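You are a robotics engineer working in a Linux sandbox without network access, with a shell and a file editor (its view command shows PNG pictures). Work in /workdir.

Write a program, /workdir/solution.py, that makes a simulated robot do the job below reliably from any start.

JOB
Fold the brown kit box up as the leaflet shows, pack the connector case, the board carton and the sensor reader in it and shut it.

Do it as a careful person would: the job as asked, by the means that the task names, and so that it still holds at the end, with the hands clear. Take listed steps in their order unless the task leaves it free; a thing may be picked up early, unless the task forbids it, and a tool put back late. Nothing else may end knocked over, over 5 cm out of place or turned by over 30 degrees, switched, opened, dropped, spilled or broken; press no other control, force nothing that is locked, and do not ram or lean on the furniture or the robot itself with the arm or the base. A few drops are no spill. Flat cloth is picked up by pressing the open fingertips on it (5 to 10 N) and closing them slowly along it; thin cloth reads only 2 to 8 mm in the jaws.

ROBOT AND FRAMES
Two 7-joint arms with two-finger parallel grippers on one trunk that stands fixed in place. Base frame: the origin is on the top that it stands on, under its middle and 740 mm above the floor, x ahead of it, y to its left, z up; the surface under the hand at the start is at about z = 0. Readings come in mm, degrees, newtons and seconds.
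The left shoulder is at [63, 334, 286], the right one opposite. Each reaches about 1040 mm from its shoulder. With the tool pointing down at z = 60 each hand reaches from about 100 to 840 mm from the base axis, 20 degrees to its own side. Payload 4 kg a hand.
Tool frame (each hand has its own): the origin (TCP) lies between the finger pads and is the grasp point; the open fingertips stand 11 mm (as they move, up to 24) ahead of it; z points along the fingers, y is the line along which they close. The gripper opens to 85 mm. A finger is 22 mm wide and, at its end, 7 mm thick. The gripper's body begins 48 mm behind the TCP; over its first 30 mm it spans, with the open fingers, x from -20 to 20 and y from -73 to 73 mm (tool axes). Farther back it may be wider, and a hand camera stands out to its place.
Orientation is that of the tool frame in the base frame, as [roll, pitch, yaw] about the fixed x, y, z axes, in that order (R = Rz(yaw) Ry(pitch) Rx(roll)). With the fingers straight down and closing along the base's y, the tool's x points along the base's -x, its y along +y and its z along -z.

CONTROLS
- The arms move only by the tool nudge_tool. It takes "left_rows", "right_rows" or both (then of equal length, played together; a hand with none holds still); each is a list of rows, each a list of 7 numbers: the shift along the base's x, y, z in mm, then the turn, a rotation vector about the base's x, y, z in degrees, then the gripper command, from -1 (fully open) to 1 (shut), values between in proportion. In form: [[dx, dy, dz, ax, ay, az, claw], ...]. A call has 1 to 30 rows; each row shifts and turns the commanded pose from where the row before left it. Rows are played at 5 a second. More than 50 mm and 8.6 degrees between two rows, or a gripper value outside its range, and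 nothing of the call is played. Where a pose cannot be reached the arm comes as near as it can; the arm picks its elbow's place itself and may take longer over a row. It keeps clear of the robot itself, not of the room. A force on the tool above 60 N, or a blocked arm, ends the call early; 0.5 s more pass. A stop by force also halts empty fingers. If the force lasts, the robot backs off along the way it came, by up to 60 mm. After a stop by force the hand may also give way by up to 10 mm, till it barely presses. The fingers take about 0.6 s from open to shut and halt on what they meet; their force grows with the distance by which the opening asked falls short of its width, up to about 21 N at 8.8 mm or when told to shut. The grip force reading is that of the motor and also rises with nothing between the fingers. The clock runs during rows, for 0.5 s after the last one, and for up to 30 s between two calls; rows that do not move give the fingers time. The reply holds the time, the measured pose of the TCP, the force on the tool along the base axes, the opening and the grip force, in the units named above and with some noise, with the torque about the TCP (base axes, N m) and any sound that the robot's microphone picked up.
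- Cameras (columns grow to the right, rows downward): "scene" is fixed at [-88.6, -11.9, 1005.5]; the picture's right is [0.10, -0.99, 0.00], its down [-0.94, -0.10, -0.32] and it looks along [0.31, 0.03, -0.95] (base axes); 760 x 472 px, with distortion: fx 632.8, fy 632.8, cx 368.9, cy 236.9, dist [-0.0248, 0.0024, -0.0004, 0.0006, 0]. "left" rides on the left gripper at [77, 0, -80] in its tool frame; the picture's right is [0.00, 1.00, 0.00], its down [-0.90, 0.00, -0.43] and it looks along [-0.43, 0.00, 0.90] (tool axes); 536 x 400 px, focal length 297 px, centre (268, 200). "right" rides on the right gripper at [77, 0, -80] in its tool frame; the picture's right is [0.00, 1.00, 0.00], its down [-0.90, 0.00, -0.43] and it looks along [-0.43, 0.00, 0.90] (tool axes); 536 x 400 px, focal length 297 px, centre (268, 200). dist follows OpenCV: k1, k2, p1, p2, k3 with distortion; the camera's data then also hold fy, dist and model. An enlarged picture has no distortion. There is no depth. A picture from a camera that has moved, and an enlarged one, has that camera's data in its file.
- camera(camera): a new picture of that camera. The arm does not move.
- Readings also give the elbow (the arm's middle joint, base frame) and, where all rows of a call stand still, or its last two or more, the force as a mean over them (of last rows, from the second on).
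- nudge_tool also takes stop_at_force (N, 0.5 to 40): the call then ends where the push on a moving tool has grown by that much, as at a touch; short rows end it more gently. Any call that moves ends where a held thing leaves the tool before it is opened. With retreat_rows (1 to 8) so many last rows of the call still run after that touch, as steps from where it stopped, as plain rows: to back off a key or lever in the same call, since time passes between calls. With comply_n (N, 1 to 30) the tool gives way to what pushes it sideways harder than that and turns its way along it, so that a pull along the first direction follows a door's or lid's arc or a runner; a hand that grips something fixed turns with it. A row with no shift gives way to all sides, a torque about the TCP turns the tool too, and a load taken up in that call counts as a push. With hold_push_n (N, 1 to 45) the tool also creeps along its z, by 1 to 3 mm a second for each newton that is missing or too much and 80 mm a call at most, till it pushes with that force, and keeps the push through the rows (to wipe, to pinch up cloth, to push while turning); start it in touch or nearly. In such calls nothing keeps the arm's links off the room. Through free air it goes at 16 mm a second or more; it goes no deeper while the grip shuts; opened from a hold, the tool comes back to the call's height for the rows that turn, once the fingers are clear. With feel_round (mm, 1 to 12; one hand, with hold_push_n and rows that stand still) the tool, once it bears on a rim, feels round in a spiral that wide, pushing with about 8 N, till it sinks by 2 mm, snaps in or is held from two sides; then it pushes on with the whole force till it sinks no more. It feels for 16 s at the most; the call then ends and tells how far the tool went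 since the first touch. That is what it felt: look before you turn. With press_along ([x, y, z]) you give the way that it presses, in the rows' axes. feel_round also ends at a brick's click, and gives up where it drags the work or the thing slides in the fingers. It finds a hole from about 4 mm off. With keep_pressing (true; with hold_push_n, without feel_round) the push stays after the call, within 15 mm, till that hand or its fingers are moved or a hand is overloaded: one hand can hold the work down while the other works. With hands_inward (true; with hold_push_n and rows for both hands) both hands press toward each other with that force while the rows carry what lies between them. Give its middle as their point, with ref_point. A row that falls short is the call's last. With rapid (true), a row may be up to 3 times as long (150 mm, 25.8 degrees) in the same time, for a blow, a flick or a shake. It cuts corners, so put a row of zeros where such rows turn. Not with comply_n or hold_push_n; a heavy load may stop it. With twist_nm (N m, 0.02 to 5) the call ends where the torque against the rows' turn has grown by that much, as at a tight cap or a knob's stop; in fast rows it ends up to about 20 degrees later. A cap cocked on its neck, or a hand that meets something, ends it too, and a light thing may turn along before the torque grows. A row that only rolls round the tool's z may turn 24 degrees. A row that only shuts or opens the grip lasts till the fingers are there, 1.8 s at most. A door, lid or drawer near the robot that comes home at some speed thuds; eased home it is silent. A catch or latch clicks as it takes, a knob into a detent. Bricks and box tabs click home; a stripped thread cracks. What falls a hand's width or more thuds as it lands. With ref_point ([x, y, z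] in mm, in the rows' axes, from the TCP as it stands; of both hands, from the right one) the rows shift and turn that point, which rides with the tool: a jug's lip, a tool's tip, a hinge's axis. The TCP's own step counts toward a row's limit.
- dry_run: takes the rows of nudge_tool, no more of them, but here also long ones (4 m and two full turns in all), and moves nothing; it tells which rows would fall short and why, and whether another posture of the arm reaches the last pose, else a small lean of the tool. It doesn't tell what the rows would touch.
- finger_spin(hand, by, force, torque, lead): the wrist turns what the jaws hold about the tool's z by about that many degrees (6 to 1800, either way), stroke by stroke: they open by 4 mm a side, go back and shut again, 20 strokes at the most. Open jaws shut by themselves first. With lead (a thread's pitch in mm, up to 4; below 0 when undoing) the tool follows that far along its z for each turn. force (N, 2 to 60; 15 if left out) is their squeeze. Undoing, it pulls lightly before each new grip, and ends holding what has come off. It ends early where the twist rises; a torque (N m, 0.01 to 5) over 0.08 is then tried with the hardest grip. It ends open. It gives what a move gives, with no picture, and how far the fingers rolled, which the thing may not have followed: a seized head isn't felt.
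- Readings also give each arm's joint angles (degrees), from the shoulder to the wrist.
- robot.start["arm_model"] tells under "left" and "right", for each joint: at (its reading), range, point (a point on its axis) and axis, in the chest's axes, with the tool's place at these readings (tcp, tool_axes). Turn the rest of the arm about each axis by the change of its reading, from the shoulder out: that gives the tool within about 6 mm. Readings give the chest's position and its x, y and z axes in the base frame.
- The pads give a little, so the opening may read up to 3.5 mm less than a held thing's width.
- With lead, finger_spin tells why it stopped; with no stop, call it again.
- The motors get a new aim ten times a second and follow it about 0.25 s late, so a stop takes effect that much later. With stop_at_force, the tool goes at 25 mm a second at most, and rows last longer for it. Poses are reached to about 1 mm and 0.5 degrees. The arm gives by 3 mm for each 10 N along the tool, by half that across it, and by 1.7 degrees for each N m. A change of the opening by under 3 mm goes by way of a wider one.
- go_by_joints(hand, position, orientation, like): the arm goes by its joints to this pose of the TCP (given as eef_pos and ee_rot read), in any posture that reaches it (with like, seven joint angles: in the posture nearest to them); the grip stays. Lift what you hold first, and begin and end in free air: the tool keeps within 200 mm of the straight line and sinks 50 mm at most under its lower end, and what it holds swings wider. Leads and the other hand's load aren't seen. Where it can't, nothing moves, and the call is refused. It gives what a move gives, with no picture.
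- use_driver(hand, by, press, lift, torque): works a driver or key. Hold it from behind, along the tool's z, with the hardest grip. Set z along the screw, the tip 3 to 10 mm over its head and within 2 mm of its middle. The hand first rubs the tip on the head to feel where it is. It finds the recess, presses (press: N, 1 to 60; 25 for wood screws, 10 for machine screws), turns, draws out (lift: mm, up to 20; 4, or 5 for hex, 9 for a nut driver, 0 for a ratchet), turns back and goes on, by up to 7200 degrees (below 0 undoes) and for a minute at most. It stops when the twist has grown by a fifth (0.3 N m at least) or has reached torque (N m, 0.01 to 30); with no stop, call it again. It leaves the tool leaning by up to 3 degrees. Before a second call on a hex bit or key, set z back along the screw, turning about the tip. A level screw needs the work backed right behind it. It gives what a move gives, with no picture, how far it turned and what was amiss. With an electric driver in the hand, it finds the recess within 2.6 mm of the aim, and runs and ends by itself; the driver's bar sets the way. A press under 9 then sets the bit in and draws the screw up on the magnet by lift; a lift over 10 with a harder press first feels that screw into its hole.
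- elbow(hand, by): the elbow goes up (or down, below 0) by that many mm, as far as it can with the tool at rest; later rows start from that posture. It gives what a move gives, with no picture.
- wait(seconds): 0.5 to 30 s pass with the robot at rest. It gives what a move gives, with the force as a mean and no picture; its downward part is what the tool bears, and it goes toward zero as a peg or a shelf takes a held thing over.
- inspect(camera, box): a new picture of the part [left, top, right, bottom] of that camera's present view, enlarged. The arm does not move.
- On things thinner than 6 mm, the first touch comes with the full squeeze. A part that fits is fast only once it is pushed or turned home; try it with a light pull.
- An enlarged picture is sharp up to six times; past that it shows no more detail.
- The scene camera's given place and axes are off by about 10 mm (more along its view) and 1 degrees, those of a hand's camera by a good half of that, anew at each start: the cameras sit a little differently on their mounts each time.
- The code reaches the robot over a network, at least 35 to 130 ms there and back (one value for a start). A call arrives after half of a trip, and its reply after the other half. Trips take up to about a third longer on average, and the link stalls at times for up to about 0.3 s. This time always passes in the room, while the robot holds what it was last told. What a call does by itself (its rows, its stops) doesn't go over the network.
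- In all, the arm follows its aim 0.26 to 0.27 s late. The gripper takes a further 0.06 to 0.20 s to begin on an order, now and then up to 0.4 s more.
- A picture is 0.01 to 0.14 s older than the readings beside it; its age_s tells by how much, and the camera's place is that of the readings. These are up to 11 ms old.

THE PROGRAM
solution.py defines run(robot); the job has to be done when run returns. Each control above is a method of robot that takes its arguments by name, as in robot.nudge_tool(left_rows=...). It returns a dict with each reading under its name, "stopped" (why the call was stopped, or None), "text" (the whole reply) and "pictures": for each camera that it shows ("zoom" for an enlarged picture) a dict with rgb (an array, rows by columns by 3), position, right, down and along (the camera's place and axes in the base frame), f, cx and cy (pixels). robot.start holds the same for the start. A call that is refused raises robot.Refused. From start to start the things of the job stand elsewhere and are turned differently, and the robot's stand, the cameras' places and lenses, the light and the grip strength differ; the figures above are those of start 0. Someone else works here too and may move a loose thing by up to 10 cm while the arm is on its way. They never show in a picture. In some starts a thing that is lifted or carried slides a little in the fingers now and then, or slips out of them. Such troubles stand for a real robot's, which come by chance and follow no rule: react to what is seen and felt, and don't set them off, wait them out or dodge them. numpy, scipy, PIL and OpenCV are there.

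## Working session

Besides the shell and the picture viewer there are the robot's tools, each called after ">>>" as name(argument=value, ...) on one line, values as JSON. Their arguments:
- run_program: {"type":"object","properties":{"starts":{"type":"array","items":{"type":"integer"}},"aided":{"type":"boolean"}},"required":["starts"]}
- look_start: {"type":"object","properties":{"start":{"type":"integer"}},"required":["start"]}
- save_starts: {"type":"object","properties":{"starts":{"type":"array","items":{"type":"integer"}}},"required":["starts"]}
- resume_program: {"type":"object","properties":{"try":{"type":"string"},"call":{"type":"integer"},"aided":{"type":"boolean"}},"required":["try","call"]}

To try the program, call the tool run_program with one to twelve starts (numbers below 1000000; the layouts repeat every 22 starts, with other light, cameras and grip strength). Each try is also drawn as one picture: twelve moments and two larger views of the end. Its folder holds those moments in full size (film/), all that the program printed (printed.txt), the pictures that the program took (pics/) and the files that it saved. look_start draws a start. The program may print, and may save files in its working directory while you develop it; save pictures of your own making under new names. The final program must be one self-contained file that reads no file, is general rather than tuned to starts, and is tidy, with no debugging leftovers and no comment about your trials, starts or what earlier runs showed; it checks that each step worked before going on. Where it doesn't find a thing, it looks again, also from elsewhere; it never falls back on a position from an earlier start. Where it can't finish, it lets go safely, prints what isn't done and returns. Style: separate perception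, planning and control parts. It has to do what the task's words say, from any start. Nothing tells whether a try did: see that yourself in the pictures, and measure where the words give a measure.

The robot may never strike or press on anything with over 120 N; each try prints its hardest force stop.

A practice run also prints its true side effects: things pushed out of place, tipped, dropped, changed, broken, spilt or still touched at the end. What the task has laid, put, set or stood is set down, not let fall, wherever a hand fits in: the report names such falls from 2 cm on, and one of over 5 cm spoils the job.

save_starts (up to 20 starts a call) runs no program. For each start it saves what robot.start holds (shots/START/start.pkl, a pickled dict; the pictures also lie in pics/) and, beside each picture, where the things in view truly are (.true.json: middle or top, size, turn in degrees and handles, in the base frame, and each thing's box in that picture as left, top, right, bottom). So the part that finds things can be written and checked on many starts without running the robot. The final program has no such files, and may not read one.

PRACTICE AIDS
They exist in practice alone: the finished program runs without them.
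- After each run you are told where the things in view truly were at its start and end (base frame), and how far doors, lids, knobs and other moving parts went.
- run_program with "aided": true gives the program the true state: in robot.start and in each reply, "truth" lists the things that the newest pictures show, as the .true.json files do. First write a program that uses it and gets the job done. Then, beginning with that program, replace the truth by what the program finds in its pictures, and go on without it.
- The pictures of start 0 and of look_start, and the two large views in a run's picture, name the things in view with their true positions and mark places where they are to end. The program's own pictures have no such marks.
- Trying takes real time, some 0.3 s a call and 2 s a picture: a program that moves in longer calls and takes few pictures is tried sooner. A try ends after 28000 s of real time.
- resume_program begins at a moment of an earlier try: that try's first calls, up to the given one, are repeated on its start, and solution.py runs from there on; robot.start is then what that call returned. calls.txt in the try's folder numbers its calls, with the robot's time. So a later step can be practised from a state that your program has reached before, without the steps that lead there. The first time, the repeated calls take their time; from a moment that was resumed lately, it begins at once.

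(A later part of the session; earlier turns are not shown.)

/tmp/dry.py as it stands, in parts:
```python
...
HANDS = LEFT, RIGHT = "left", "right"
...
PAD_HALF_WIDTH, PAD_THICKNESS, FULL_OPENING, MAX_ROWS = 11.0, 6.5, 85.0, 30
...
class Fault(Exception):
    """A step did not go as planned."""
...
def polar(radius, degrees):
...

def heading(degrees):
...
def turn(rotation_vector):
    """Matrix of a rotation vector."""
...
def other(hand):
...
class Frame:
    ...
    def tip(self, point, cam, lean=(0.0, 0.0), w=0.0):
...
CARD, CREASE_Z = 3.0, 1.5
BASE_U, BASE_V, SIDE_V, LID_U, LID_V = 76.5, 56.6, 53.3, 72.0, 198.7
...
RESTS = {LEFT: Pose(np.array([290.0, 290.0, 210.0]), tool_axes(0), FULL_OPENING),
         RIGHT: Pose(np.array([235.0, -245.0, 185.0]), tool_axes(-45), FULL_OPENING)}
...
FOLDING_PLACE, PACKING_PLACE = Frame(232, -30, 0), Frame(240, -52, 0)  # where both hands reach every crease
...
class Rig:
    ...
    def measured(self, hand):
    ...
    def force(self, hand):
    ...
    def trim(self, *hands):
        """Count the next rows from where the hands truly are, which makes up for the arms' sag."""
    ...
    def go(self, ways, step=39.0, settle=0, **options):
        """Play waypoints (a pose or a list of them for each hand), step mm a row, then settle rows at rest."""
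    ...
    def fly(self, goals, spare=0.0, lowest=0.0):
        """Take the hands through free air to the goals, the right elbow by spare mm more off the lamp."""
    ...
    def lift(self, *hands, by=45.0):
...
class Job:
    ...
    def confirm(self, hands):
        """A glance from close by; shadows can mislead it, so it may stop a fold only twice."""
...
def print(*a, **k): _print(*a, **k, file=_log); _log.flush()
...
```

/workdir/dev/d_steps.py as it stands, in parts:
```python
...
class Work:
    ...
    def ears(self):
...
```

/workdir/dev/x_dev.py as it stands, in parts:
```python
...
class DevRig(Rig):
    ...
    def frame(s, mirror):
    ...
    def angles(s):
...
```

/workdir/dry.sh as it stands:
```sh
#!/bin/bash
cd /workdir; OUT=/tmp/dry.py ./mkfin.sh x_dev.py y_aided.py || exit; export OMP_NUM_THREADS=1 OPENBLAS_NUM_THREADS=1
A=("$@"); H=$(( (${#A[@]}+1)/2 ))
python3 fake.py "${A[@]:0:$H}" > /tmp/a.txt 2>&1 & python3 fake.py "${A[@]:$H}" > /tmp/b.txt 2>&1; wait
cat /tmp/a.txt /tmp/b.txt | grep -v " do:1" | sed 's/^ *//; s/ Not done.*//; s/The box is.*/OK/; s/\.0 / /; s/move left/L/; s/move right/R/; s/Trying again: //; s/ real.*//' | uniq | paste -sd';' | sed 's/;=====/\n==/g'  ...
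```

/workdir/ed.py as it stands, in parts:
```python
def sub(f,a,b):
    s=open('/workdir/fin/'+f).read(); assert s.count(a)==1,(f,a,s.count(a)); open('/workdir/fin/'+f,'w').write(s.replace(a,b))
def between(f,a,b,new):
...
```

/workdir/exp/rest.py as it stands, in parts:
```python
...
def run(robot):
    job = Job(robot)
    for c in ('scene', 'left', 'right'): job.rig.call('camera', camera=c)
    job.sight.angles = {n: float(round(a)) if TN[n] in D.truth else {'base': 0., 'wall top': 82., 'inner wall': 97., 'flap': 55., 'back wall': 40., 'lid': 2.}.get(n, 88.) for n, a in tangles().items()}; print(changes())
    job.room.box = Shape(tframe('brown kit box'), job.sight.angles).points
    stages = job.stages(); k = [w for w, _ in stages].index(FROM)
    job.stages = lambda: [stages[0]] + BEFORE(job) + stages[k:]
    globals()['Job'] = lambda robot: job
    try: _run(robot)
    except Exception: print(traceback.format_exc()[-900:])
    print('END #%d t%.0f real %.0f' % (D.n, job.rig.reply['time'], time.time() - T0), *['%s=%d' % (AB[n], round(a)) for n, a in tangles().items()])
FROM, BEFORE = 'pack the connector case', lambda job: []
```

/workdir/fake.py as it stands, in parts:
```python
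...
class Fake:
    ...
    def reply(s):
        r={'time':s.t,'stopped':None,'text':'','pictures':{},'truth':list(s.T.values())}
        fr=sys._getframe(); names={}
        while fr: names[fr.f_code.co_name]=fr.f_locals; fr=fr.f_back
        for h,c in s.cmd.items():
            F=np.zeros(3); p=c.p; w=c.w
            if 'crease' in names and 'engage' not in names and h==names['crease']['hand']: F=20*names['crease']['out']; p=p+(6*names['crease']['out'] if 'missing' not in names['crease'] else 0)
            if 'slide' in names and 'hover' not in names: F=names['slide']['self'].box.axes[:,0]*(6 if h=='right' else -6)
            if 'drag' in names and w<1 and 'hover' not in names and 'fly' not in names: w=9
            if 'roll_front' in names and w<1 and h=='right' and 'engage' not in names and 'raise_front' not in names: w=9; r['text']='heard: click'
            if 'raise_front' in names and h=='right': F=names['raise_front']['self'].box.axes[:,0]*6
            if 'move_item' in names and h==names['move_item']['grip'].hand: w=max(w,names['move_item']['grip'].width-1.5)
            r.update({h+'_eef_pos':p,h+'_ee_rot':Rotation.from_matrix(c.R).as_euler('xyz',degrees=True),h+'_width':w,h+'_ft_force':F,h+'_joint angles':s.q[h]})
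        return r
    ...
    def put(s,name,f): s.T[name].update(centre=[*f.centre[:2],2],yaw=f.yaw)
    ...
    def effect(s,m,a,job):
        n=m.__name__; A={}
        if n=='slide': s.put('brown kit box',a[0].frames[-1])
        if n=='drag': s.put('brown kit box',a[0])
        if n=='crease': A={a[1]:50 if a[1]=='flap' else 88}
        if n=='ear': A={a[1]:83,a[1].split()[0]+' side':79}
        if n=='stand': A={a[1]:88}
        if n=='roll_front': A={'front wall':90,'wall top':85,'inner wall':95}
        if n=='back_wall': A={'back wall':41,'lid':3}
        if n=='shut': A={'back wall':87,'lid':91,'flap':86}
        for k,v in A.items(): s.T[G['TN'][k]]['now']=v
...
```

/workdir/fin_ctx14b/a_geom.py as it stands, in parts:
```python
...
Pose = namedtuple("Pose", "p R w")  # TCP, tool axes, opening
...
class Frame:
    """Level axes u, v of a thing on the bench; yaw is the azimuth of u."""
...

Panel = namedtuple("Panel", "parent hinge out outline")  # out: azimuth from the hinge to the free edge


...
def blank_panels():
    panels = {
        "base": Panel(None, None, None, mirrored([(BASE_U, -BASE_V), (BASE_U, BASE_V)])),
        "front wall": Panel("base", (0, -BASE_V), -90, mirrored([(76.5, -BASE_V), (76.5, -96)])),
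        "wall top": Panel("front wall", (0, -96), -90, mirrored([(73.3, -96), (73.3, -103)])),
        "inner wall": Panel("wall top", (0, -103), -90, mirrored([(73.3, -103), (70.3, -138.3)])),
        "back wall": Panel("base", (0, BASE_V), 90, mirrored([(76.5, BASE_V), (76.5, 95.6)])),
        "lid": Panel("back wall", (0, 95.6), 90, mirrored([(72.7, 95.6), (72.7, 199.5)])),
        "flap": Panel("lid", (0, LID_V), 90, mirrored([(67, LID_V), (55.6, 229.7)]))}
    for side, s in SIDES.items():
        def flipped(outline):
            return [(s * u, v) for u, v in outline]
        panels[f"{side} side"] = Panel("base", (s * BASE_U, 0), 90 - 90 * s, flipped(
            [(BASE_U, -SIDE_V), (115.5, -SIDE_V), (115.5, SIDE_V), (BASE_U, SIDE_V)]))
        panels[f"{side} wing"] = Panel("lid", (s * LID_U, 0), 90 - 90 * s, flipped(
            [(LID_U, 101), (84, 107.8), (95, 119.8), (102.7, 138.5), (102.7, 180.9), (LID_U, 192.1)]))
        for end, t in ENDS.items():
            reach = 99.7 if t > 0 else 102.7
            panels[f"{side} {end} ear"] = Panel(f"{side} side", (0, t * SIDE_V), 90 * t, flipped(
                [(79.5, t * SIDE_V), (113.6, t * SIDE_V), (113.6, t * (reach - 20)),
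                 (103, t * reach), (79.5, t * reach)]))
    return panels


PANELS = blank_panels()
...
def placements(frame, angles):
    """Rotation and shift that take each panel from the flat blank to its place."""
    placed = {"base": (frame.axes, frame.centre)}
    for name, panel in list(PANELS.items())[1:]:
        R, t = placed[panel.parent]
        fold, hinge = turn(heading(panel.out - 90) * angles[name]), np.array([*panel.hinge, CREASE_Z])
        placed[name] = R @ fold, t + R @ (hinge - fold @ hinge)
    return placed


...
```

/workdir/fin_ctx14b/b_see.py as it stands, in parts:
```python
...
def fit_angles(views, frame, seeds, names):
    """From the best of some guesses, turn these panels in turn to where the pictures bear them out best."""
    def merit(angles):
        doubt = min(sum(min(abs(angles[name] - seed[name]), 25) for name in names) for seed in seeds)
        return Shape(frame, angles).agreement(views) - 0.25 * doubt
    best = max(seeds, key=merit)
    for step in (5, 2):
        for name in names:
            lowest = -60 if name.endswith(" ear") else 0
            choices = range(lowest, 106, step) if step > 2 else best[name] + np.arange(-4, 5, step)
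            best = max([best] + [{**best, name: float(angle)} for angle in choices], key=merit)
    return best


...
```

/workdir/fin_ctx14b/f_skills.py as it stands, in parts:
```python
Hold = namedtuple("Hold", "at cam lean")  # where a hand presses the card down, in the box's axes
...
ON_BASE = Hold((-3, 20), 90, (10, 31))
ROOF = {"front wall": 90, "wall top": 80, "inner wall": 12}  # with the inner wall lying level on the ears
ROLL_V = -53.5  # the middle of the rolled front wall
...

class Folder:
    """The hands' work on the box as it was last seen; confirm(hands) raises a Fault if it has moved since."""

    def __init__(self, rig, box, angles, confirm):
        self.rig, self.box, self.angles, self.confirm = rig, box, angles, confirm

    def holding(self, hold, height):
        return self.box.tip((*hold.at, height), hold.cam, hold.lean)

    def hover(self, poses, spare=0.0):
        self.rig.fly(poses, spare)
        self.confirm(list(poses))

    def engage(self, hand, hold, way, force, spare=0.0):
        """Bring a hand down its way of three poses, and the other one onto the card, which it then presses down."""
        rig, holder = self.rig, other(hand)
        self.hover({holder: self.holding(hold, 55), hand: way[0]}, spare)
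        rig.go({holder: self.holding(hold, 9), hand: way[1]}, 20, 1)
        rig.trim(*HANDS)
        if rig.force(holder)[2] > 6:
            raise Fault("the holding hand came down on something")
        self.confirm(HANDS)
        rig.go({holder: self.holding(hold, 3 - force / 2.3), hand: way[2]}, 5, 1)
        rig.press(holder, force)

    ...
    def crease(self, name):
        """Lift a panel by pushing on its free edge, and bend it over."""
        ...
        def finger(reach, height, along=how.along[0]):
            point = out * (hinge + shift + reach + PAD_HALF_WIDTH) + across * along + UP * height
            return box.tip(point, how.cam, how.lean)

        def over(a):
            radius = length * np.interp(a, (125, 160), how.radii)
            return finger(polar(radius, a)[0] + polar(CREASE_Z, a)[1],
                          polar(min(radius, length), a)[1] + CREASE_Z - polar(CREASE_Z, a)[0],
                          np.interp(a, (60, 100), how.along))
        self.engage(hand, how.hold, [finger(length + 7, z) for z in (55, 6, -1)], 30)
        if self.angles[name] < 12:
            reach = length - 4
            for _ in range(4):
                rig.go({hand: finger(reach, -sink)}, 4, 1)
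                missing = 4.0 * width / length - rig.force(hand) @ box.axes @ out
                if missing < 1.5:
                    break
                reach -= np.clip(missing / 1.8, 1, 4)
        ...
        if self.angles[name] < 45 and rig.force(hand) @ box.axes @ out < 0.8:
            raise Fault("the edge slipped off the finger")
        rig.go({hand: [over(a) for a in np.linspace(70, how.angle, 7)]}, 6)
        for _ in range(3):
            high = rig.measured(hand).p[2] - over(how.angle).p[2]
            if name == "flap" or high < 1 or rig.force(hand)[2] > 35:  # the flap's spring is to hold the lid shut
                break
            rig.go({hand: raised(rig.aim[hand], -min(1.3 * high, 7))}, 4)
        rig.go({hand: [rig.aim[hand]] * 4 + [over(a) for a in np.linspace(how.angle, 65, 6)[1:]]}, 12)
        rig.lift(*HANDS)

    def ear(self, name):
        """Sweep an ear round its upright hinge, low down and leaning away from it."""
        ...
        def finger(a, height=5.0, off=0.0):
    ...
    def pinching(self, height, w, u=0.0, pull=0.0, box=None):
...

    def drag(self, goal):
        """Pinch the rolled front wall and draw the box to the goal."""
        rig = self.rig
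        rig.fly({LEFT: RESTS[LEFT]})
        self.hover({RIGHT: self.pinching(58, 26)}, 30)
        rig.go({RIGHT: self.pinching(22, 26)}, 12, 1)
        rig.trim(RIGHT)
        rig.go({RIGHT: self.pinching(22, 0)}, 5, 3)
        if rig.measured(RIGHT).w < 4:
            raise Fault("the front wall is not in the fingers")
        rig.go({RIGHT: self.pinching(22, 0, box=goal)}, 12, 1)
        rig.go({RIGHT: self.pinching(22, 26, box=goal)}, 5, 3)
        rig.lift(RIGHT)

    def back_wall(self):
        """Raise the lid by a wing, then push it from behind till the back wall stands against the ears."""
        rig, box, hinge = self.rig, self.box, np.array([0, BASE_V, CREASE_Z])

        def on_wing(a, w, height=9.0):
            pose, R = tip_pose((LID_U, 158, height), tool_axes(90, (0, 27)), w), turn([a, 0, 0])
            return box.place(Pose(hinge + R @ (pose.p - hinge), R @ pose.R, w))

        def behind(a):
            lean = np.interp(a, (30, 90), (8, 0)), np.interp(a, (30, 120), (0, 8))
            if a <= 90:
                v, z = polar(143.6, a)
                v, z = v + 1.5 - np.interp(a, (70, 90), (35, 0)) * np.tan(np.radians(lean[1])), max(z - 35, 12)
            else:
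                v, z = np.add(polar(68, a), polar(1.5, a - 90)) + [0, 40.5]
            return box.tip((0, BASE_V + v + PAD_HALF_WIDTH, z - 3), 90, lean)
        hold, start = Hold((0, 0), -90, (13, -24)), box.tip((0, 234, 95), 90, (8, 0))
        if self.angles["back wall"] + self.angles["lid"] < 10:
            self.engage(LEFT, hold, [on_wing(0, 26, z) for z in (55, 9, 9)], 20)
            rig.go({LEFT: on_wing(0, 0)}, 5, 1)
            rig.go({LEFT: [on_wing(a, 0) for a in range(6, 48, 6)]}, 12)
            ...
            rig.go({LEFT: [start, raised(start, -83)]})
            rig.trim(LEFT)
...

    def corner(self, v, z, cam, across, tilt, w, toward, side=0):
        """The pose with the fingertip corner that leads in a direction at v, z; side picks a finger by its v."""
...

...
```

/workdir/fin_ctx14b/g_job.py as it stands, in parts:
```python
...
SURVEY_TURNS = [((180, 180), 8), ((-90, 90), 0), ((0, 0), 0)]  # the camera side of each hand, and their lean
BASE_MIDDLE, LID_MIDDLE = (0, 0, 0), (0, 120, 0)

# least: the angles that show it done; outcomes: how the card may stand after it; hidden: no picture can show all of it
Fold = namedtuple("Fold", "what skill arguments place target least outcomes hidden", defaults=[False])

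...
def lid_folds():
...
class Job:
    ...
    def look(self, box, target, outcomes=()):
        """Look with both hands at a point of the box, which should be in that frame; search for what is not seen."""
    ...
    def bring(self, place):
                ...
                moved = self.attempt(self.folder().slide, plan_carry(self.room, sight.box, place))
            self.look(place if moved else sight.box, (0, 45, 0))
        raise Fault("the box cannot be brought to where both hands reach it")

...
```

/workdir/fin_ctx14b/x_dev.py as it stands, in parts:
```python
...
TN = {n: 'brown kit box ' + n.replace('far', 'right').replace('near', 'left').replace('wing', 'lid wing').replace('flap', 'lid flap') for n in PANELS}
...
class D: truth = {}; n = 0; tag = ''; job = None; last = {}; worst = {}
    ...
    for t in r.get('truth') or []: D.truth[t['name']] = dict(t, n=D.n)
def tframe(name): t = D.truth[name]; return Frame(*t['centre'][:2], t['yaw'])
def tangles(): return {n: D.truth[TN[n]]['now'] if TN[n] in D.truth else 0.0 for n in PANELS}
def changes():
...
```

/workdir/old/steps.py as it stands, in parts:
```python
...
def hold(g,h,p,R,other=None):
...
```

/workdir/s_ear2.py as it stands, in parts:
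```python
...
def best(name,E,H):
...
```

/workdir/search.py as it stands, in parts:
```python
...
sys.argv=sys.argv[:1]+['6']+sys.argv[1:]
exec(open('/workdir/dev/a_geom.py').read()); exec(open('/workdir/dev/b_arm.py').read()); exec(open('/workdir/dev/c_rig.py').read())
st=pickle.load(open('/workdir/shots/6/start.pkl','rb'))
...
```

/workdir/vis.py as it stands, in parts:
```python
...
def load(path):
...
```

```bash
cd /workdir && cat ed.py && cat > /tmp/e1.py <<'E'
import sys; sys.path.insert(0,'/workdir')
from ed import *
F='/workdir/fin/f_skills.py'
s=open(F).read()
def rep(a,b):
    global s
    assert s.count(a)==1,(a,s.count(a)); s=s.replace(a,b)
rep('''    def hover(self, poses, spare=0.0):''','''    def descent(self, hold):
        """A holding hand's way down to just above the card; on the raised lid, it rocks the box round the crease."""
        u, v = hold.at
        if not on_lid(hold):
            return [self.holding(hold, z) for z in (55, 9)]
        arc = [polar(v + 9 - BASE_V, a) for a in range(60, 0, -8)]
        return [self.box.tip((u, BASE_V + reach - 9, CARD + height), hold.cam, hold.lean) for reach, height in arc]

    def hover(self, poses, spare=0.0):''')
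rep('''        rig, holder = self.rig, other(hand)
        self.hover({holder: self.holding(hold, 55), hand: way[0]}, spare)
        rig.go({holder: self.holding(hold, 9), hand: way[1]}, 20, 1)
''','''        rig, holder, (above, *down) = self.rig, other(hand), self.descent(hold)
        self.hover({holder: above, hand: way[0]}, spare)
        rig.go({holder: down, hand: way[:1] * (len(down) - 1) + way[1:2]}, 20, 1)
''')
rep('''            raise Fault("the holding hand came down on something")
        self.confirm(HANDS)
''','''            raise Fault("the holding hand came down on something")
        if not on_lid(hold):
            self.confirm(HANDS)
''')
rep('''

class Folder:''','''

def on_lid(hold):
    return hold.at[1] > BASE_V + 50


class Folder:''')
rep('''        self.engage(hand, how.hold, [finger(length + 7, z) for z in (55, 6, -1)], 30)''',
'''        self.engage(hand, how.hold, [finger(length + 7, z) for z in (100 if on_lid(how.hold) else 55, 6, -1)], 30)''')
rep('''np.linspace(how.angle, 65, 6)[1:]]}, 12)
        rig.lift(*HANDS)
''','''np.linspace(how.angle, 65, 6)[1:]]}, 12)
        rig.lift(hand)
        rig.go({other(hand): self.descent(how.hold)[::-1]}, 20)
''')
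a=s.index('    def back_wall(self):'); b=s.index('    def corner(self')
s=s[:a]+'''    def back_wall(self):
        """Lead the lid up by the flap's side edge, till the back wall stands against the ears."""
        rig, hinge, normal = self.rig, np.array([0, BASE_V, 0]), heading(20)
        first = self.angles["back wall"] + 0.75 * self.angles["lid"]

        def beside(a, off, z=0.0):
            corner = hinge + turn([a, 0, 0]) @ ([62.1, 212, 0] + off * normal - hinge)
            return self.box.tip(corner + [PAD_HALF_WIDTH, PAD_THICKNESS, z - min(first, 8)], 180, (0, 8))
        self.engage(LEFT, ON_FLOOR, [beside(first, 8, 55), beside(first, 8, 6), beside(first, 6, -1)], 40)
        rig.go({LEFT: beside(first, -6, -1)}, 4, 1)
        rig.go({LEFT: [beside(a, -6, -1) for a in np.linspace(first, 100, 21)]}, 14, 2)
        if rig.force(LEFT) @ self.box.axes[:, 0] < 2:
            raise Fault("the edge slipped off the finger")
        rig.go({LEFT: [beside(a, -6, -1) for a in range(90, 40, -8)] + [beside(42, 10), beside(42, 10, 20)]}, 22)
        rig.lift(RIGHT, by=70)

'''+s[b:]
rep('''ROOF = {''','''ON_FLOOR = Hold((0, 0), -90, (13, -24))
ROOF = {''')
open(F,'w').write(s)
E
grep -n "Hold(" fin/f_skills.py; grep -n "on_lid" fin/*.py
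```

```text
def sub(f,a,b):
    s=open('/workdir/fin/'+f).read(); assert s.count(a)==1,(f,a,s.count(a)); open('/workdir/fin/'+f,'w').write(s.replace(a,b))
def between(f,a,b,new):
    s=open('/workdir/fin/'+f).read(); i=s.index(a); j=s.index(b,i) if b else len(s); open('/workdir/fin/'+f,'w').write(s[:i]+new+s[j:])
8:    "far side": Crease(RIGHT, (-20, -40), 180, (2, 0), (0.76, 0.76), 164, Hold((-40, 20), 180, (-6, 12))),
9:    "near side": Crease(RIGHT, (32, 42), 0, (0, 0), (0.76, 0.76), 164, Hold((40, 10), 0, (14, 12))),
10:    "far wing": Crease(LEFT, (160, 160), 180, (0, 8), (0.76, 1.2), 166, Hold((-45, 115), 0, (-8, -8))),
11:    "near wing": Crease(LEFT, (-160, -160), 180, (0, -8), (0.76, 1.2), 166, Hold((45, 140), -45, (15, 0))),
12:    "flap": Crease(LEFT, (-20, -20), 90, (8, 0), (0.76, 0.76), 112, Hold((-30, 110), -45, (0, -10)))}
13:ON_INNER_WALL = Hold((50, -120), -45, (15, 0))
14:EARS = {"far front ear": Ear(RIGHT, -45, 0, Hold((0, 120), 135, (8, 8))),
18:ON_BASE = Hold((-3, 20), 90, (10, 31))
21:ON_ROLL = Hold((-56, ROLL_V), 90, (-15, 22))
286:        hold, start = Hold((0, 0), -90, (13, -24)), box.tip((0, 234, 95), 90, (8, 0))
fin/f_skills.py:322:        def on_lid(a):
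fin/f_skills.py:339:        rig.go({LEFT: [on_lid(a) for a in (10, 20, 30, 40, 46)] + [fork(52)]}, 8, 1)
```

```bash
cd /workdir && python3 - <<'E'
s=open('/tmp/e1.py').read()
s=s.replace('''rep(\'\'\'

class Folder:\'\'\',\'\'\'

def on_lid(hold):
    return hold.at[1] > BASE_V + 50


class Folder:\'\'\')
''','')
s=s.replace('on_lid(hold)','self.rocks(hold)').replace('on_lid(how.hold)','self.rocks(how.hold)')
s=s.replace("""'''    def descent(self, hold):
        \"\"\"A holding hand's way down to just above the card; on the raised lid, it rocks the box round the crease.\"\"\"
""","""'''    def rocks(self, hold):
        \"\"\"Whether the hold is on the raised lid, which tilts the box as it is pressed down to the bench.\"\"\"
        return hold.at[1] > BASE_V and self.angles["back wall"] > 10

    def descent(self, hold):
        \"\"\"A holding hand's way down to just above the card; round the back crease, where it rocks the box.\"\"\"
""")
s=s.replace('''            return self.box.tip(corner + [PAD_HALF_WIDTH, PAD_THICKNESS, z - min(first, 8)], 180, (0, 8))''',
'''            point = corner + [PAD_HALF_WIDTH, PAD_THICKNESS, z - min(first, 8)]
            return self.box.tip(point, 180, (0, np.interp(a, (30, 100), (0, 8))))''')
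open('/tmp/e1.py','w').write(s)
E
python3 /tmp/e1.py && python3 - <<'E'
import sys; sys.path.insert(0,'/workdir')
from ed import *
between('g_job.py','def lid_folds():','SHUT = ','''def lid_folds():
    sprung = {"back wall": 41, "lid": 0}
    yield Fold("raise the back wall", Folder.back_wall, [], PACKING_PLACE, LID_MIDDLE, {"back wall": 28}, [sprung])
    for name, least, rest in (("near wing", 84, 88), ("far wing", 84, 88), ("flap", 38, 55)):
        yield Fold(f"fold the lid's {name}", Folder.crease, [name], PACKING_PLACE, LID_MIDDLE, {name: least},
                   [{**sprung, name: rest}])


''')
E
sed -i "s|            if 'raise_front' in names and h=='right'|            if 'back_wall' in names and h=='left': F=names['back_wall']['self'].box.axes[:,0]*6\n&|" fake.py
LAMP=14 W=1500 ./dry.sh 7 18 5 13
```

```text
===== 7;L -90 20 0 48.0 0 z18 n4 239 339 > 322 355;L 90 0 0 32.0 0 z18 n4 320 218 > 322 278;R 90 -14 0 28.0 15 z18 n4 242 -243 > 316 -212;R 0 9 0 66.0 15 z18 n4 316 -212 > 325 -245;lamp ear far front  ear:1486 12 row9/10;lamp ear far front  ear:1488 14 row5/8;L 90 0 0 32.0 0 z58 n7 322 278 > 198 -49;L -90 0 0 48.0 0 z58 n7 322 355 > 274 -49;lampJ pick_and_place attempt:1796 10;R 0 9 0 66.0 15 z58 n4 325 -245 > 232 -46;lampJ shut shut:1671 8;lamp shut shut:1681 8 row5/9;OK;END #462 t842
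== 18;L -90 27 0 32.0 0 z18 n4 254 303 > 240 285;R 0 9 0 66.0 15 z18 n4 286 -95 > 325 -245;lampJ pick_and_place attempt:1796 9;L -90 0 0 48.0 0 z18 n4 348 370 > 322 355;lamp slide slide:1417 10 row22/33;lamp ear far front  ear:1486 12 row9/10;L -90 14 0 32.0 0 z88 n7 240 285 > 198 -49;L -90 0 0 48.0 0 z58 n7 322 355 > 274 -49;lampJ pick_and_place attempt:1796 10;R 0 9 0 66.0 15 z58 n4 325 -245 > 232 -46;lampJ shut shut:1671 8;lamp shut shut:1681 8 row5/9;OK;END #451 t819
== 5;! go attempt:1796 -5.5 r-lamp | 26 lj7;lamp go attempt:1796 -6 row1/4;L 90 0 0 48.0 0 z18 n4 285 93 > 322 278;L 180 20 0 70.0 0 z33 n5 64 165 > 322 355;L -90 0 0 32.0 0 z58 n7 322 355 > 198 -49;L 90 0 0 48.0 0 z58 n7 322 278 > 274 -49;R 0 0 0 66.0 15 z58 n4 311 -263 > 232 -46;OK;END #435 t767
== 13;L 90 0 0 48.0 0 z18 n4 308 235 > 322 278;R 90 27 0 28.0 80 z18 n4 199 -285 > 245 -245;L -90 0 0 32.0 0 z33 n4 306 97 > 322 355;R 90 9 0 28.0 15 z18 n4 245 -245 > 325 -245;L -90 0 0 32.0 0 z58 n7 322 355 > 198 -49;L 90 0 0 48.0 0 z58 n7 322 278 > 274 -49;R 0 0 0 66.0 15 z58 n4 325 -245 > 232 -46;OK;END #458 t803
```

```bash
cd /workdir && cat > t_calls.py <<'E'
import sys,glob,json,numpy as np
d=sys.argv[1]; C=[l.split() for l in open(d+'/calls.txt') if l.strip().endswith('camera')]
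P=[f for f in sorted(glob.glob(d+'/pics/*.json')) if not f.split('/')[-1].startswith('000') and 'true' not in f]
print(len(C),len(P))
for c,f in zip(C,P):
    if int(sys.argv[2])<=int(c[0])<=int(sys.argv[3]):
        j=json.load(open(f)); r,dn,al=(np.array(j[k]) for k in('right','down','along')); z=-.43*dn+.9*al; x=-.9*dn-.43*al
        print(c[0],c[1],f.split('/')[-1],np.round(np.array(j['position'])-77*x+80*z))
E
python3 t_calls.py runs/095_start154 235 300
```

```text
115 115
264 482.9 303_left.json [232.  83. 180.]
265 483.0 304_right.json [ 236. -146.  178.]
269 496.9 309_right.json [236. -86.  79.]
278 508.5 318_left.json [240. 107. 180.]
279 508.6 319_right.json [ 243. -122.  178.]
283 525.1 324_right.json [197.  59.  79.]
284 525.2 325_left.json [363. 110.  80.]
286 526.7 327_left.json [362. 109.  31.]
287 526.8 328_right.json [197.  60.  34.]
```

```bash
cd /workdir && sed -e "s/'wall top': 82., 'inner wall': 97., 'flap': 55., 'back wall': 40., 'lid': 2./'wall top': 90., 'inner wall': 89., 'flap': 0., 'back wall': 0., 'lid': 0., 'far wing': 0., 'near wing': 0./; s/'pack the connector case', lambda/'raise the back wall', lambda/" exp/rest.py > exp/order.py && ./mkfin.sh x_dev.py y_log.py ../exp/order.py
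```

```text
(no output)
```

>>> resume_program(try="095_start154", call=279, aided=true)

```text
start 154: the program ran to its end; ended at 785 s after 107 calls; force stops 0; side effects: none; picture: runs/096_start154/film.png
truly, at the start (base frame, mm): brown kit box middle [152.0, -25.0, 2.0], turned -60.0 degrees; connector case middle [272.0, 316.0, 9.0], turned -127.0 degrees; brown kit box inside top [154.0, -24.0, 3.0], turned -60.0 degrees; board carton middle [183.0, 201.0, 9.0], turned 22.0 degrees; sensor reader middle [236.0, -201.0, 9.0], turned -159.0 degrees; box leaflet middle [518.0, -38.0, 133.0], turned -89.0 degrees; brown kit box right lid wing middle [325.0, -24.0, 2.0], turned to 0.0 degrees (shut 90.0, open 0.0); brown kit box right back ear middle [266.0, -70.0, 2.0], turned to 0.0 degrees (shut 90.0, open 0.0); brown kit box lid flap middle [337.0, 82.0, 2.0], turned to 0.0 degrees (shut 90.0, open 0.0); brown kit box lid middle [280.0, 49.0, 2.0], turned to -0.0 degrees (shut 90.0, open 0.0); brown kit box back wall middle [218.0, 13.0, 2.0], turned to -0.0 degrees (shut 90.0, open 0.0); brown kit box right side middle [201.0, -108.0, 2.0], turned to 0.0 degrees (shut 90.0, open 0.0); brown kit box left lid wing middle [239.0, 124.0, 2.0], turned to 0.0 degrees (shut 90.0, open 0.0); brown kit box right front ear middle [134.0, -147.0, 2.0], turned to -0.0 degrees (shut 90.0, open 0.0); brown kit box left back ear middle [170.0, 96.0, 2.0], turned to 0.0 degrees (shut 90.0, open 0.0)
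truly, at the end (base frame, mm): brown kit box middle [240.0, -39.0, 35.0], turned 0.0 degrees; connector case middle [322.0, 277.0, 9.0], turned -90.0 degrees; brown kit box inside top [240.0, -36.0, 35.0], turned 0.0 degrees; board carton middle [321.0, 355.0, 9.0], turned 90.0 degrees; sensor reader middle [325.0, -244.0, 9.0], turned -91.0 degrees; brown kit box wall top middle [240.0, -59.0, 97.0], turned to 90.5 degrees (shut 90.0, open 0.0); brown kit box front wall middle [240.0, -73.0, 84.0], turned to 89.2 degrees (shut 90.0, open 0.0); brown kit box inner wall middle [240.0, -68.0, 80.0], turned to 88.5 degrees (shut 90.0, open 0.0); brown kit box left side middle [163.0, -27.0, 50.0], turned to 89.1 degrees (shut 90.0, open 0.0); brown kit box left lid wing middle [168.0, 101.0, 16.0], turned to 86.2 degrees (shut 90.0, open 0.0); brown kit box left back ear middle [186.0, 19.0, 18.0], turned to 83.4 degrees (shut 90.0, open 0.0); brown kit box right side middle [317.0, -28.0, 50.0], turned to 88.9 degrees (shut 90.0, open 0.0); brown kit box lid middle [241.0, 98.0, 2.0], turned to 0.6 degrees (shut 90.0, open 0.0); brown kit box right back ear middle [295.0, 18.0, 18.0], turned to 83.3 degrees (shut 90.0, open 0.0); brown kit box back wall middle [241.0, 27.0, 2.0], turned to 35.6 degrees (shut 90.0, open 0.0); brown kit box lid flap middle [242.0, 165.0, 3.0], turned to 1.4 degrees (shut 90.0, open 0.0)
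truly, parts that move: brown kit box right lid wing turns from 90 (shut) to 0 (open) degrees: 0 at the start, 0 to 0.5 on the way, 0.5 at the end; brown kit box right back ear turns from 90 (shut) to 0 (open) degrees: 0 at the start, -77.6 to 155.4 on the way, 83.3 at the end; brown kit box lid flap turns from 90 (shut) to 0 (open) degrees: 0 at the start, -0.8 to 1.4 on the way, 1.4 at the end; brown kit box lid turns from 90 (shut) to 0 (open) degrees: -0 at the start, -0.1 to 13.4 on the way, 0.6 at the end; brown kit box back wall turns from 90 (shut) to 0 (open) degrees: -0 at the start, -0.4 to 88.4 on the way, 35.6 at the end; brown kit box right side turns from 90 (shut) to 0 (open) degrees: 0 at the start, 0 to 160.6 on the way, 88.9 at the end; brown kit box left lid wing turns from 90 (shut) to 0 (open) degrees: 0 at the start, 0 to 162.5 on the way, 86.2 at the end; brown kit box right front ear turns from 90 (shut) to 0 (open) degrees: -0 at the start, -73.8 to 163.9 on the way, 89.5 at the end
```

```bash
cd /workdir && cut -c1-200 runs/096_start154/log.txt | grep -v " J *$" | head -90
```

```text
FW=89 WT=90 IW=88 fs=89 fbe=82 ffe=90 ns=89 nw=1 nbe=82 box=(241 -52 2 y0) conn=(322 277 9 y-90) boar=(321 355 9 y90) sens=(325 -244 9 y-91)
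> go #3 t509 real 590
  #4 t510 attempt:1796 l F0 0 0 w85 z276.3 r F-1 -1 1 w26 z267.7 
  #7 t530 attempt:1796 l F0 0 0 w85 z278.8 r F1 0 1 w85 z278.7 
  #10 t536 attempt:1796 J nfe=90
  #12 t543 attempt:1796 l F0 0 0 w85 z278.9 r F0 0 0 w85 z278.7 
  #17 t555 attempt:1796 l F0 -1 0 w85 z279.0 r F0 0 0 w85 z279.0 
  see box 0.2/-0.5 n948 s0.99
  see conn 0.6/-1.0 0.69
  see boar 0.7/0.0 0.79
  see sens 0.5/1.0 0.66
> back_wall #19 t555 real 635
  #22 t573 engage:1392 l F0 0 0 w0 z55.0 r F0 0 0 w0 z58.0 
  see still n147 s0.89 d0.3
  #25 t574 engage:1393 l F0 0 0 w0 z5.6 r F1 -1 -1 w0 z12.8 
  see still n100 s0.86 d0.4
  #28 t576 engage:1399 l F0 0 0 w0 z0.3 r F-3 -5 49 w0 z3.8 box=(241 -52 1 y0)
  #29 t578 engage:1400 r F-3 -4 40 w0 z3.9 
  #30 t579 back_wall:1631 l F7 4 0 w0 z0.3 r F-3 -4 40 w0 z3.9 
  #31 t584 back_wall:1632 l F5 0 3 w0 z153.7 r F-4 -4 39 w0 z3.9 BW=88 L=13 F=-1 fbe=89 nbe=89 box=(241 -51 1 y0)
  #32 t587 back_wall:1635 l F0 1 0 w0 z128.0 r F-4 -4 40 w0 z3.9 BW=38 L=2 F=1 fbe=84 nbe=84
  #33 t589 back_wall:1636 r F0 0 0 w0 z60.9 box=(241 -51 2 y0)
  #34 t590 attempt:1796 l F0 0 0 w0 z133.3 r F-1 1 0 w0 z60.5 
  #37 t596 attempt:1796 l F-1 0 0 w0 z156.0 r F0 0 0 w0 z155.5 
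  see box 0.9/0.3 n225 s0.97 BW 41/38 L 0/2
  see conn 0.6/-1.0 0.62 0.61
> crease near wing #39 t596 real 685
  #42 t605 engage:1392 l F0 0 0 w0 z100.7 r F0 -1 0 w0 z85.6 
  see still n86 s0.72 d1.3
  #45 t608 engage:1393 l F0 -1 1 w0 z5.6 r F0 0 0 w0 z11.2 BW=36 fbe=83 box=(241 -41 33 y0 t34)
  #46 t610 engage:1399 l F-1 0 0 w0 z0.7 r F-3 -6 22 w0 z3.5 L=1 box=(241 -39 36 y0 t36)
  #47 t612 engage:1400 r F-4 -7 31 w0 z3.3 
  #48 t613 crease:1443 l F-8 -2 3 w0 z0.3 r F-4 -7 31 w0 z3.3 
  #49 t614 crease:1443 l F-16 -2 3 w0 z0.4 r F-4 -8 31 w0 z3.3 
  #50 t616 crease:1456 l F1 0 0 w0 z2.0 r F-3 -6 30 w0 z3.4 nw=6 box=(240 -39 36 y0 t36)
  #51 t619 crease:1458 l F-8 -1 5 w0 z24.2 r F-3 -6 30 w0 z3.4 nw=53 box=(240 -38 36 y0 t36)
  #52 t622 crease:1462 l F-1 1 2 w0 z11.9 r F-4 -6 30 w0 z3.5 nw=162
  #53 t625 crease:1468 l F0 0 0 w0 z23.9 r F-3 -5 30 w0 z3.5 nw=86 box=(240 -38 35 y0 t36)
  #54 t626 crease:1469 l F0 -1 0 w0 z70.3 r F-3 -6 29 w0 z3.5 
  #55 t628 crease:1470 r F0 0 0 w0 z81.1 nbe=83 box=(240 -39 35 y0 t36)
  #56 t629 attempt:1796 l F0 0 0 w0 z134.8 r F0 -1 0 w0 z116.3 
  #59 t635 attempt:1796 l F0 0 0 w0 z156.4 r F0 0 0 w0 z156.2 
  see LOST 12.3/0.3 n20 s0.12 BW 41/35 L 0/0 nw 1/86
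  #62 t638 attempt:1796 l F1 0 0 w0 z258.7 r F0 0 0 w0 z263.1 
  #65 t653 attempt:1796 l F0 0 1 w85 z279.2 r F0 0 0 w85 z278.4 
  #70 t666 attempt:1796 l F0 0 0 w85 z278.9 r F0 0 0 w85 z278.9 
  #75 t678 attempt:1796 l F0 1 -1 w85 z279.0 r F0 -1 0 w85 z278.4 
  see LOST 12.3/0.3 n203 s0.38 BW 41/35 L 0/0 nw 1/86
  #80 t707 attempt:1796 l F0 -1 0 w85 z279.2 r F0 1 0 w85 z279.1 
  #85 t719 attempt:1796 l F0 0 0 w85 z279.1 r F0 0 -1 w85 z278.8 
  #90 t731 attempt:1796 l F2 -1 0 w85 z278.6 r F-1 0 1 w85 z278.9 
  see LOST 12.3/0.3 n257 s0.24 BW 41/35 L 0/0 nw 1/86
  #95 t760 attempt:1796 l F-1 -1 0 w85 z279.0 r F0 0 0 w85 z278.9 
  #100 t773 attempt:1796 l F0 0 0 w85 z278.8 r F0 0 -1 w85 z278.5 
  #105 t785 attempt:1796 l F0 1 -1 w85 z278.5 r F0 0 1 w85 z278.8 
  see LOST 12.3/0.3 n617 s0.25 BW 41/35 L 0/0 nw 1/86
Stopped: not found: box. Not done: fold the lid's near wing; fold the lid's far wing; fold the lid's flap; pack the connector case; pack the board carton; pack the sensor reader; shut the lid and tuck
END #107 t785 real 883 b=0 FW=89 WT=90 IW=88 BW=36 L=1 F=1 fs=89 fw=0 fbe=83 ffe=90 ns=89 nw=86 nbe=83 nfe=90
```

```bash
cd /workdir && grep -n "parent\|\"base\"\|PANELS" fin/[a-g]_*.py | grep -v "^fin/a_geom" ; grep -n "def box_spheres" -A8 fin/d_plan.py; sed -n 405,426p fin/b_see.py; cat t_look2.py
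```

```text
fin/b_see.py:115:PRISMS = {name: Prism(panel.outline, CARD, 5.0) for name, panel in PANELS.items()}
fin/b_see.py:120:    for each, panel in PANELS.items():
fin/b_see.py:121:        if panel.parent and name in (each, panel.parent):
fin/b_see.py:221:            corners = np.array([(u, v, CREASE_Z) for u, v in PANELS[name].outline]) @ R.T + t
fin/b_see.py:419:        self.box, self.angles, self.items = None, dict.fromkeys(PANELS, 0.0), dict.fromkeys(ITEMS)
fin/b_see.py:462:        worked = [name for name in PANELS if any(name in outcome for outcome in outcomes)]
fin/b_see.py:508:    return min(-cv2.pointPolygonTest(np.float32(PANELS[name].outline), at, True) for name in flat)
fin/d_plan.py:77:               for frame in frames for panel in PANELS.values())
fin/f_skills.py:87:        rig, box, panel, how = self.rig, self.box, PANELS[name], CREASES[name]
fin/g_job.py:23:                   [{name: 82, PANELS[name].parent: 80}])
92:def box_spheres(frame, angles):
93-    points = Shape(frame, angles).points[::2]
94-    return np.column_stack([points, np.zeros(len(points))])
95-
96-
97-GRIP_HEIGHT = 4.0  # of the fingertips over an item's underside
98-SLIDE = ITEM_HEIGHT - GRIP_HEIGHT  # how far it can slide down before it leaves the fingers
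99-OVER_CARD, OVER_ITEM, OVER_WALL, OVER_LID = 18.0, 33.0, 58.0, 150.0  # of that underside over the bench
100-PARKING = [Frame(x, y, 90) for x, y in ((322, 278), (322, 355), (325, -245), (240, 285), (240, 360), (245, -245))]
    for view in views:
        logs, shown = view.from_above(view.logs, np.dstack([x, y, np.zeros_like(x)]))
        both = shown[:, 3:] & shown[:, :-3]
        strong = strong + (both & (np.abs(logs[:, 3:] - logs[:, :-3]).sum(axis=2) > 0.3)).sum(axis=0)
        seen = seen + both.sum(axis=0)
    edges = np.flatnonzero(strong > 0.5 * seen + 2)
    return float(y[0, edges[0] + 3]) if len(edges) else None


class Sight:
    """What the pictures have told of the things."""

    def __init__(self):
        self.mounts, self.colours = {hand: np.zeros(6) for hand in HANDS}, {}
        self.box, self.angles, self.items = None, dict.fromkeys(PANELS, 0.0), dict.fromkeys(ITEMS)

    def adjusted(self, views):
        for view in views:
            if view.hand not in self.colours:
                self.colours[view.hand] = bench_colour([each for each in views if each.hand == view.hand])
            view.balance(self.colours[view.hand])
            view.mount(self.mounts[view.hand])
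import os; os.environ['OMP_NUM_THREADS']='1'; os.environ['OPENBLAS_NUM_THREADS']='1'
from data import *
from multiprocessing import Pool
J={}; exec(open('solution.py').read(),J)
FOLDS={(f.skill.__name__+''.join(' '+a for a in f.arguments)):f for f in [*J['wall_folds'](),*J['lid_folds'](),J['SHUT']]}
def one(run):
    angles=dict(FLAT); out=[run]; G_=[]; last=None; n=0
    for f in sorted(glob.glob(f'runs/{run}/shot*.pkl')):
        d=pickle.load(open(f,'rb'))
        if not d['site'].startswith('look'): continue
        if last==d['n']-1: G_[-1].append(f)
        else: G_.append([f])
        last=d['n']
    for g in G_:
        sg,V,s=load(g); T=s['truth']; tb=tframe(T,'brown kit box'); ta=tangles(T); sg.angles=dict(angles)
        sg.box=Frame(*s['box']); sg.items={n:tframe(T,n) for n in ITEMS}; fold=FOLDS.get(s['tag'])
        if not fold: continue
        ok=sg.follow_box(V,fold.outcomes,sg.box); angles=dict(sg.angles); n+=1
        bad=['%s %d/%d'%(AB[k],angles[k],ta[k]) for k in fold.least if abs(angles[k]-ta[k])>6]
        if bad or not ok: out.append('| %s %s %s'%(s['tag'],'' if ok else 'LOST',' '.join(bad)))
    return out+['n%d'%n]
if __name__=='__main__':
    for r in Pool(2).map(one,sys.argv[1:],1): print(*r)
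```

```bash
cd /workdir && python3 - <<'E'
import sys; sys.path.insert(0,'/workdir')
from ed import *
sub('a_geom.py','''Panel = namedtuple("Panel", "parent hinge out outline")  # out: azimuth from the hinge to the free edge
''','''# parent: the panel that its angle counts from, or None for the bench; out: azimuth from the hinge to the free edge
Panel = namedtuple("Panel", "parent hinge out outline")
''')
sub('a_geom.py','Panel(None, None, None, mirrored','Panel(None, (0, BASE_V), -90, mirrored')
sub('a_geom.py','"back wall": Panel("base", ','"back wall": Panel(None, ')
sub('a_geom.py','''    placed = {"base": (frame.axes, frame.centre)}
    for name, panel in list(PANELS.items())[1:]:
        R, t = placed[panel.parent]
''','''    placed = {}
    for name, panel in PANELS.items():
        R, t = placed.get(panel.parent, (frame.axes, frame.centre))
''')
sub('b_see.py','''        if panel.parent and name in (each, panel.parent):
            if abs((point[:2] - panel.hinge) @ heading(panel.out)[:2]) < 1:
                return each
''','''        if name in (each, panel.parent) and abs((point[:2] - panel.hinge) @ heading(panel.out)[:2]) < 1:
            return each
''')
sub('b_see.py','''    return min(-cv2.pointPolygonTest(np.float32(PANELS[name].outline), at, True) for name in flat)''',
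'''    return min((-cv2.pointPolygonTest(np.float32(PANELS[name].outline), at, True) for name in flat), default=np.inf)''')
between('f_skills.py','    def drag(self, goal):','        if rig.measured(RIGHT).w < 4:','''    def drag(self, goal):
        """Pinch the rolled front wall, lead the box down onto its base if it is tilted, and draw it to the goal."""
        rig, tilt = self.rig, self.angles["base"]

        def on_roll(height, w, a=tilt):
            pose = self.pinching(height, w, box=Frame(0, 0, 0))
            R, shift = placements(self.box, {**self.angles, "base": a})["base"]
            return Pose(R @ pose.p + shift, R @ pose.R, w)
        rig.fly({LEFT: RESTS[LEFT]})
        self.hover({RIGHT: on_roll(58, 26)}, 30)
        rig.go({RIGHT: on_roll(22, 26)}, 12, 1)
        rig.trim(RIGHT)
        rig.go({RIGHT: on_roll(22, 0)}, 5, 3)
''')
sub('f_skills.py','''        rig.go({RIGHT: self.pinching(22, 0, box=goal)}, 12, 1)
''','''        down = [on_roll(22, 0, a) for a in np.arange(0, tilt, 4)[::-1]]
        rig.go({RIGHT: down + [self.pinching(22, 0, box=goal)]}, 12, 1)
''')
sub('f_skills.py','np.linspace(first, 100, 21)','np.linspace(first, 103, 21)')
between('g_job.py','def lid_folds():','SHUT = ','''def lid_folds():
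    yield Fold("raise the back wall", Folder.back_wall, [], PACKING_PLACE, LID_MIDDLE, {"back wall": 28}, [ON_ITS_BASE])
    for name, least, rest in (("near wing", 84, 88), ("far wing", 84, 88), ("flap", 38, 55)):
        yield Fold(f"fold the lid's {name}", Folder.crease, [name], PACKING_PLACE, LID_MIDDLE, {name: least},
                   [{**ON_ITS_LID, name: rest}, {**ON_ITS_BASE, name: rest}, ON_ITS_LID])
    yield Fold("set the box back on its base", Folder.drag, [PACKING_PLACE], PACKING_PLACE, BASE_MIDDLE,
               {"back wall": 20}, [ON_ITS_BASE])


''')
sub('g_job.py','''(0, 120, 0)
''','''(0, 120, 0)
# With its back wall creased, the empty box can rest on either side of that crease.
ON_ITS_BASE, ON_ITS_LID = {"base": 0, "back wall": 39, "lid": 0}, {"base": 38, "back wall": 0, "lid": 0}
''')
sub('g_job.py','''            self.look(place if moved else sight.box, (0, 45, 0))''','''            self.look(place if moved else sight.box, (0, 45, 0), [ON_ITS_BASE] if sight.angles["base"] else [])''')
sub('x_dev.py','''def tframe(name): t = D.truth[name]; return Frame(*t['centre'][:2], t['yaw'])
def tangles(): return {n: D.truth[TN[n]]['now'] if TN[n] in D.truth else 0.0 for n in PANELS}''','''def ttilt(): t = D.truth.get('brown kit box', {}).get('tilt') or 0; return t if t > 3 else 0
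def tframe(name):
    t = D.truth[name]; back = 56.6 * (1 - np.cos(np.radians(ttilt()))) * (name == 'brown kit box')
    return Frame(*(np.array(t['centre']) - back * heading(t['yaw'] + 90))[:2], t['yaw'])
def tangles():
    a = {n: D.truth[TN[n]]['now'] if TN[n] in D.truth else 0.0 for n in PANELS}; a['base'] = ttilt(); a['back wall'] -= ttilt(); return a''')
s=open('fake.py').read()
s=s.replace("        if n=='ear':","        if n=='crease' and 'side' not in a[1] and not s.T['brown kit box'].get('tilt'): t=s.T['brown kit box']; t['tilt']=41; t['centre'][1]+=13.9\n        if n=='ear':")
s=s.replace("if n=='drag': s.put('brown kit box',a[0])","if n=='drag': s.put('brown kit box',a[-1]); s.T['brown kit box']['tilt']=0")
open('fake.py','w').write(s)
E
LAMP=14 W=1800 ./dry.sh 7 18 5 13 | sed 's/[LR] -\?[0-9]* -\?[0-9]* [^;]*>[^;]*;//g'
```

```text
===== 7;lamp ear far front  ear:1486 12 row9/10;lamp ear far front  ear:1488 14 row5/8;lampJ pick_and_place attempt:1805 10;lampJ shut shut:1677 8;lamp shut shut:1687 8 row5/9;OK;END #481 t863
== 18;lampJ pick_and_place attempt:1805 9;lamp slide slide:1417 10 row22/33;lamp ear far front  ear:1486 12 row9/10;lampJ pick_and_place attempt:1805 10;lampJ shut shut:1677 8;lamp shut shut:1687 8 row5/9;OK;END #470 t841
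== 5;! go attempt:1805 -5.5 r-lamp | 26 lj7;lamp go attempt:1805 -6 row1/4;OK;END #454 t789
== 13;OK;END #477 t824
```

```bash
cd /workdir && python3 - <<'E'
import sys; sys.path.insert(0,'/workdir')
from ed import *
sub('b_see.py','''    for step in (5, 2):
        for name in names:
''','''    lying = min(("base", "back wall"), key=best.get)
    for step in (5, 2):
        for name in (name for name in names if name != lying):
''')
E
./mkfin.sh x_dev.py y_log.py ../exp/order.py
```

```text
(no output)
```

>>> resume_program(try="095_start154", call=279, aided=true)

```text
start 154: the program ran to its end; ended at 918 s after 203 calls; force stops 0; side effects: none; picture: runs/097_start154/film.png
truly, at the start (base frame, mm): brown kit box middle [152.0, -25.0, 2.0], turned -60.0 degrees; connector case middle [272.0, 316.0, 9.0], turned -127.0 degrees; brown kit box inside top [154.0, -24.0, 3.0], turned -60.0 degrees; board carton middle [183.0, 201.0, 9.0], turned 22.0 degrees; sensor reader middle [236.0, -201.0, 9.0], turned -159.0 degrees; box leaflet middle [518.0, -38.0, 133.0], turned -89.0 degrees; brown kit box right lid wing middle [325.0, -24.0, 2.0], turned to 0.0 degrees (shut 90.0, open 0.0); brown kit box right back ear middle [266.0, -70.0, 2.0], turned to 0.0 degrees (shut 90.0, open 0.0); brown kit box lid flap middle [337.0, 82.0, 2.0], turned to 0.0 degrees (shut 90.0, open 0.0); brown kit box lid middle [280.0, 49.0, 2.0], turned to -0.0 degrees (shut 90.0, open 0.0); brown kit box back wall middle [218.0, 13.0, 2.0], turned to -0.0 degrees (shut 90.0, open 0.0); brown kit box right side middle [201.0, -108.0, 2.0], turned to 0.0 degrees (shut 90.0, open 0.0); brown kit box left lid wing middle [239.0, 124.0, 2.0], turned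 to 0.0 degrees (shut 90.0, open 0.0); brown kit box right front ear middle [134.0, -147.0, 2.0], turned to -0.0 degrees (shut 90.0, open 0.0); brown kit box left back ear middle [170.0, 96.0, 2.0], turned to 0.0 degrees (shut 90.0, open 0.0)
truly, at the end (base frame, mm): brown kit box middle [242.0, -52.0, 2.0], turned -1.0 degrees; brown kit box inside top [242.0, -51.0, 3.0], turned -1.0 degrees; brown kit box wall top middle [241.0, -106.0, 41.0], turned to 89.1 degrees (shut 90.0, open 0.0); brown kit box lid flap middle [241.0, -98.0, 30.0], turned to 87.6 degrees (shut 90.0, open 0.0); brown kit box back wall middle [243.0, 5.0, 21.0], turned to 86.5 degrees (shut 90.0, open 0.0); brown kit box front wall middle [241.0, -109.0, 21.0], turned to 89.2 degrees (shut 90.0, open 0.0); brown kit box lid middle [242.0, -45.0, 43.0], turned to 91.0 degrees (shut 90.0, open 0.0); brown kit box right front ear middle [293.0, -107.0, 21.0], turned to 89.5 degrees (shut 90.0, open 0.0); brown kit box right back ear middle [297.0, 0.0, 21.0], turned to 89.2 degrees (shut 90.0, open 0.0); brown kit box left lid wing middle [169.0, -46.0, 29.0], turned to 87.8 degrees (shut 90.0, open 0.0); brown kit box right lid wing middle [314.0, -49.0, 29.0], turned to 88.1 degrees (shut 90.0, open 0.0); brown kit box left side middle [165.0, -51.0, 21.0], turned to 89.0 degrees (shut 90.0, open 0.0); brown kit box right side middle [318.0, -54.0, 21.0], turned to 88.9 degrees (shut 90.0, open 0.0); box leaflet middle [518.0, -38.0, 133.0], turned -89.0 degrees
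truly, parts that move: brown kit box right lid wing turns from 90 (shut) to 0 (open) degrees: 0 at the start, 0 to 164.6 on the way, 88.1 at the end; brown kit box right back ear turns from 90 (shut) to 0 (open) degrees: 0 at the start, 0 to 90.1 on the way, 89.2 at the end; brown kit box lid flap turns from 90 (shut) to 0 (open) degrees: 0 at the start, -0.8 to 110.1 on the way, 87.6 at the end; brown kit box lid turns from 90 (shut) to 0 (open) degrees: -0 at the start, -0 to 91 on the way, 91 at the end; brown kit box back wall turns from 90 (shut) to 0 (open) degrees: -0 at the start, -0.1 to 90.7 on the way, 86.5 at the end; brown kit box right side turns from 90 (shut) to 0 (open) degrees: 0 at the start, 0 to 89.2 on the way, 88.9 at the end; brown kit box left lid wing turns from 90 (shut) to 0 (open) degrees: 0 at the start, 0 to 166.8 on the way, 87.8 at the end; brown kit box right front ear turns from 90 (shut) to 0 (open) degrees: -0 at the start, -0 to 89.5 on the way, 89.5 at the end
```

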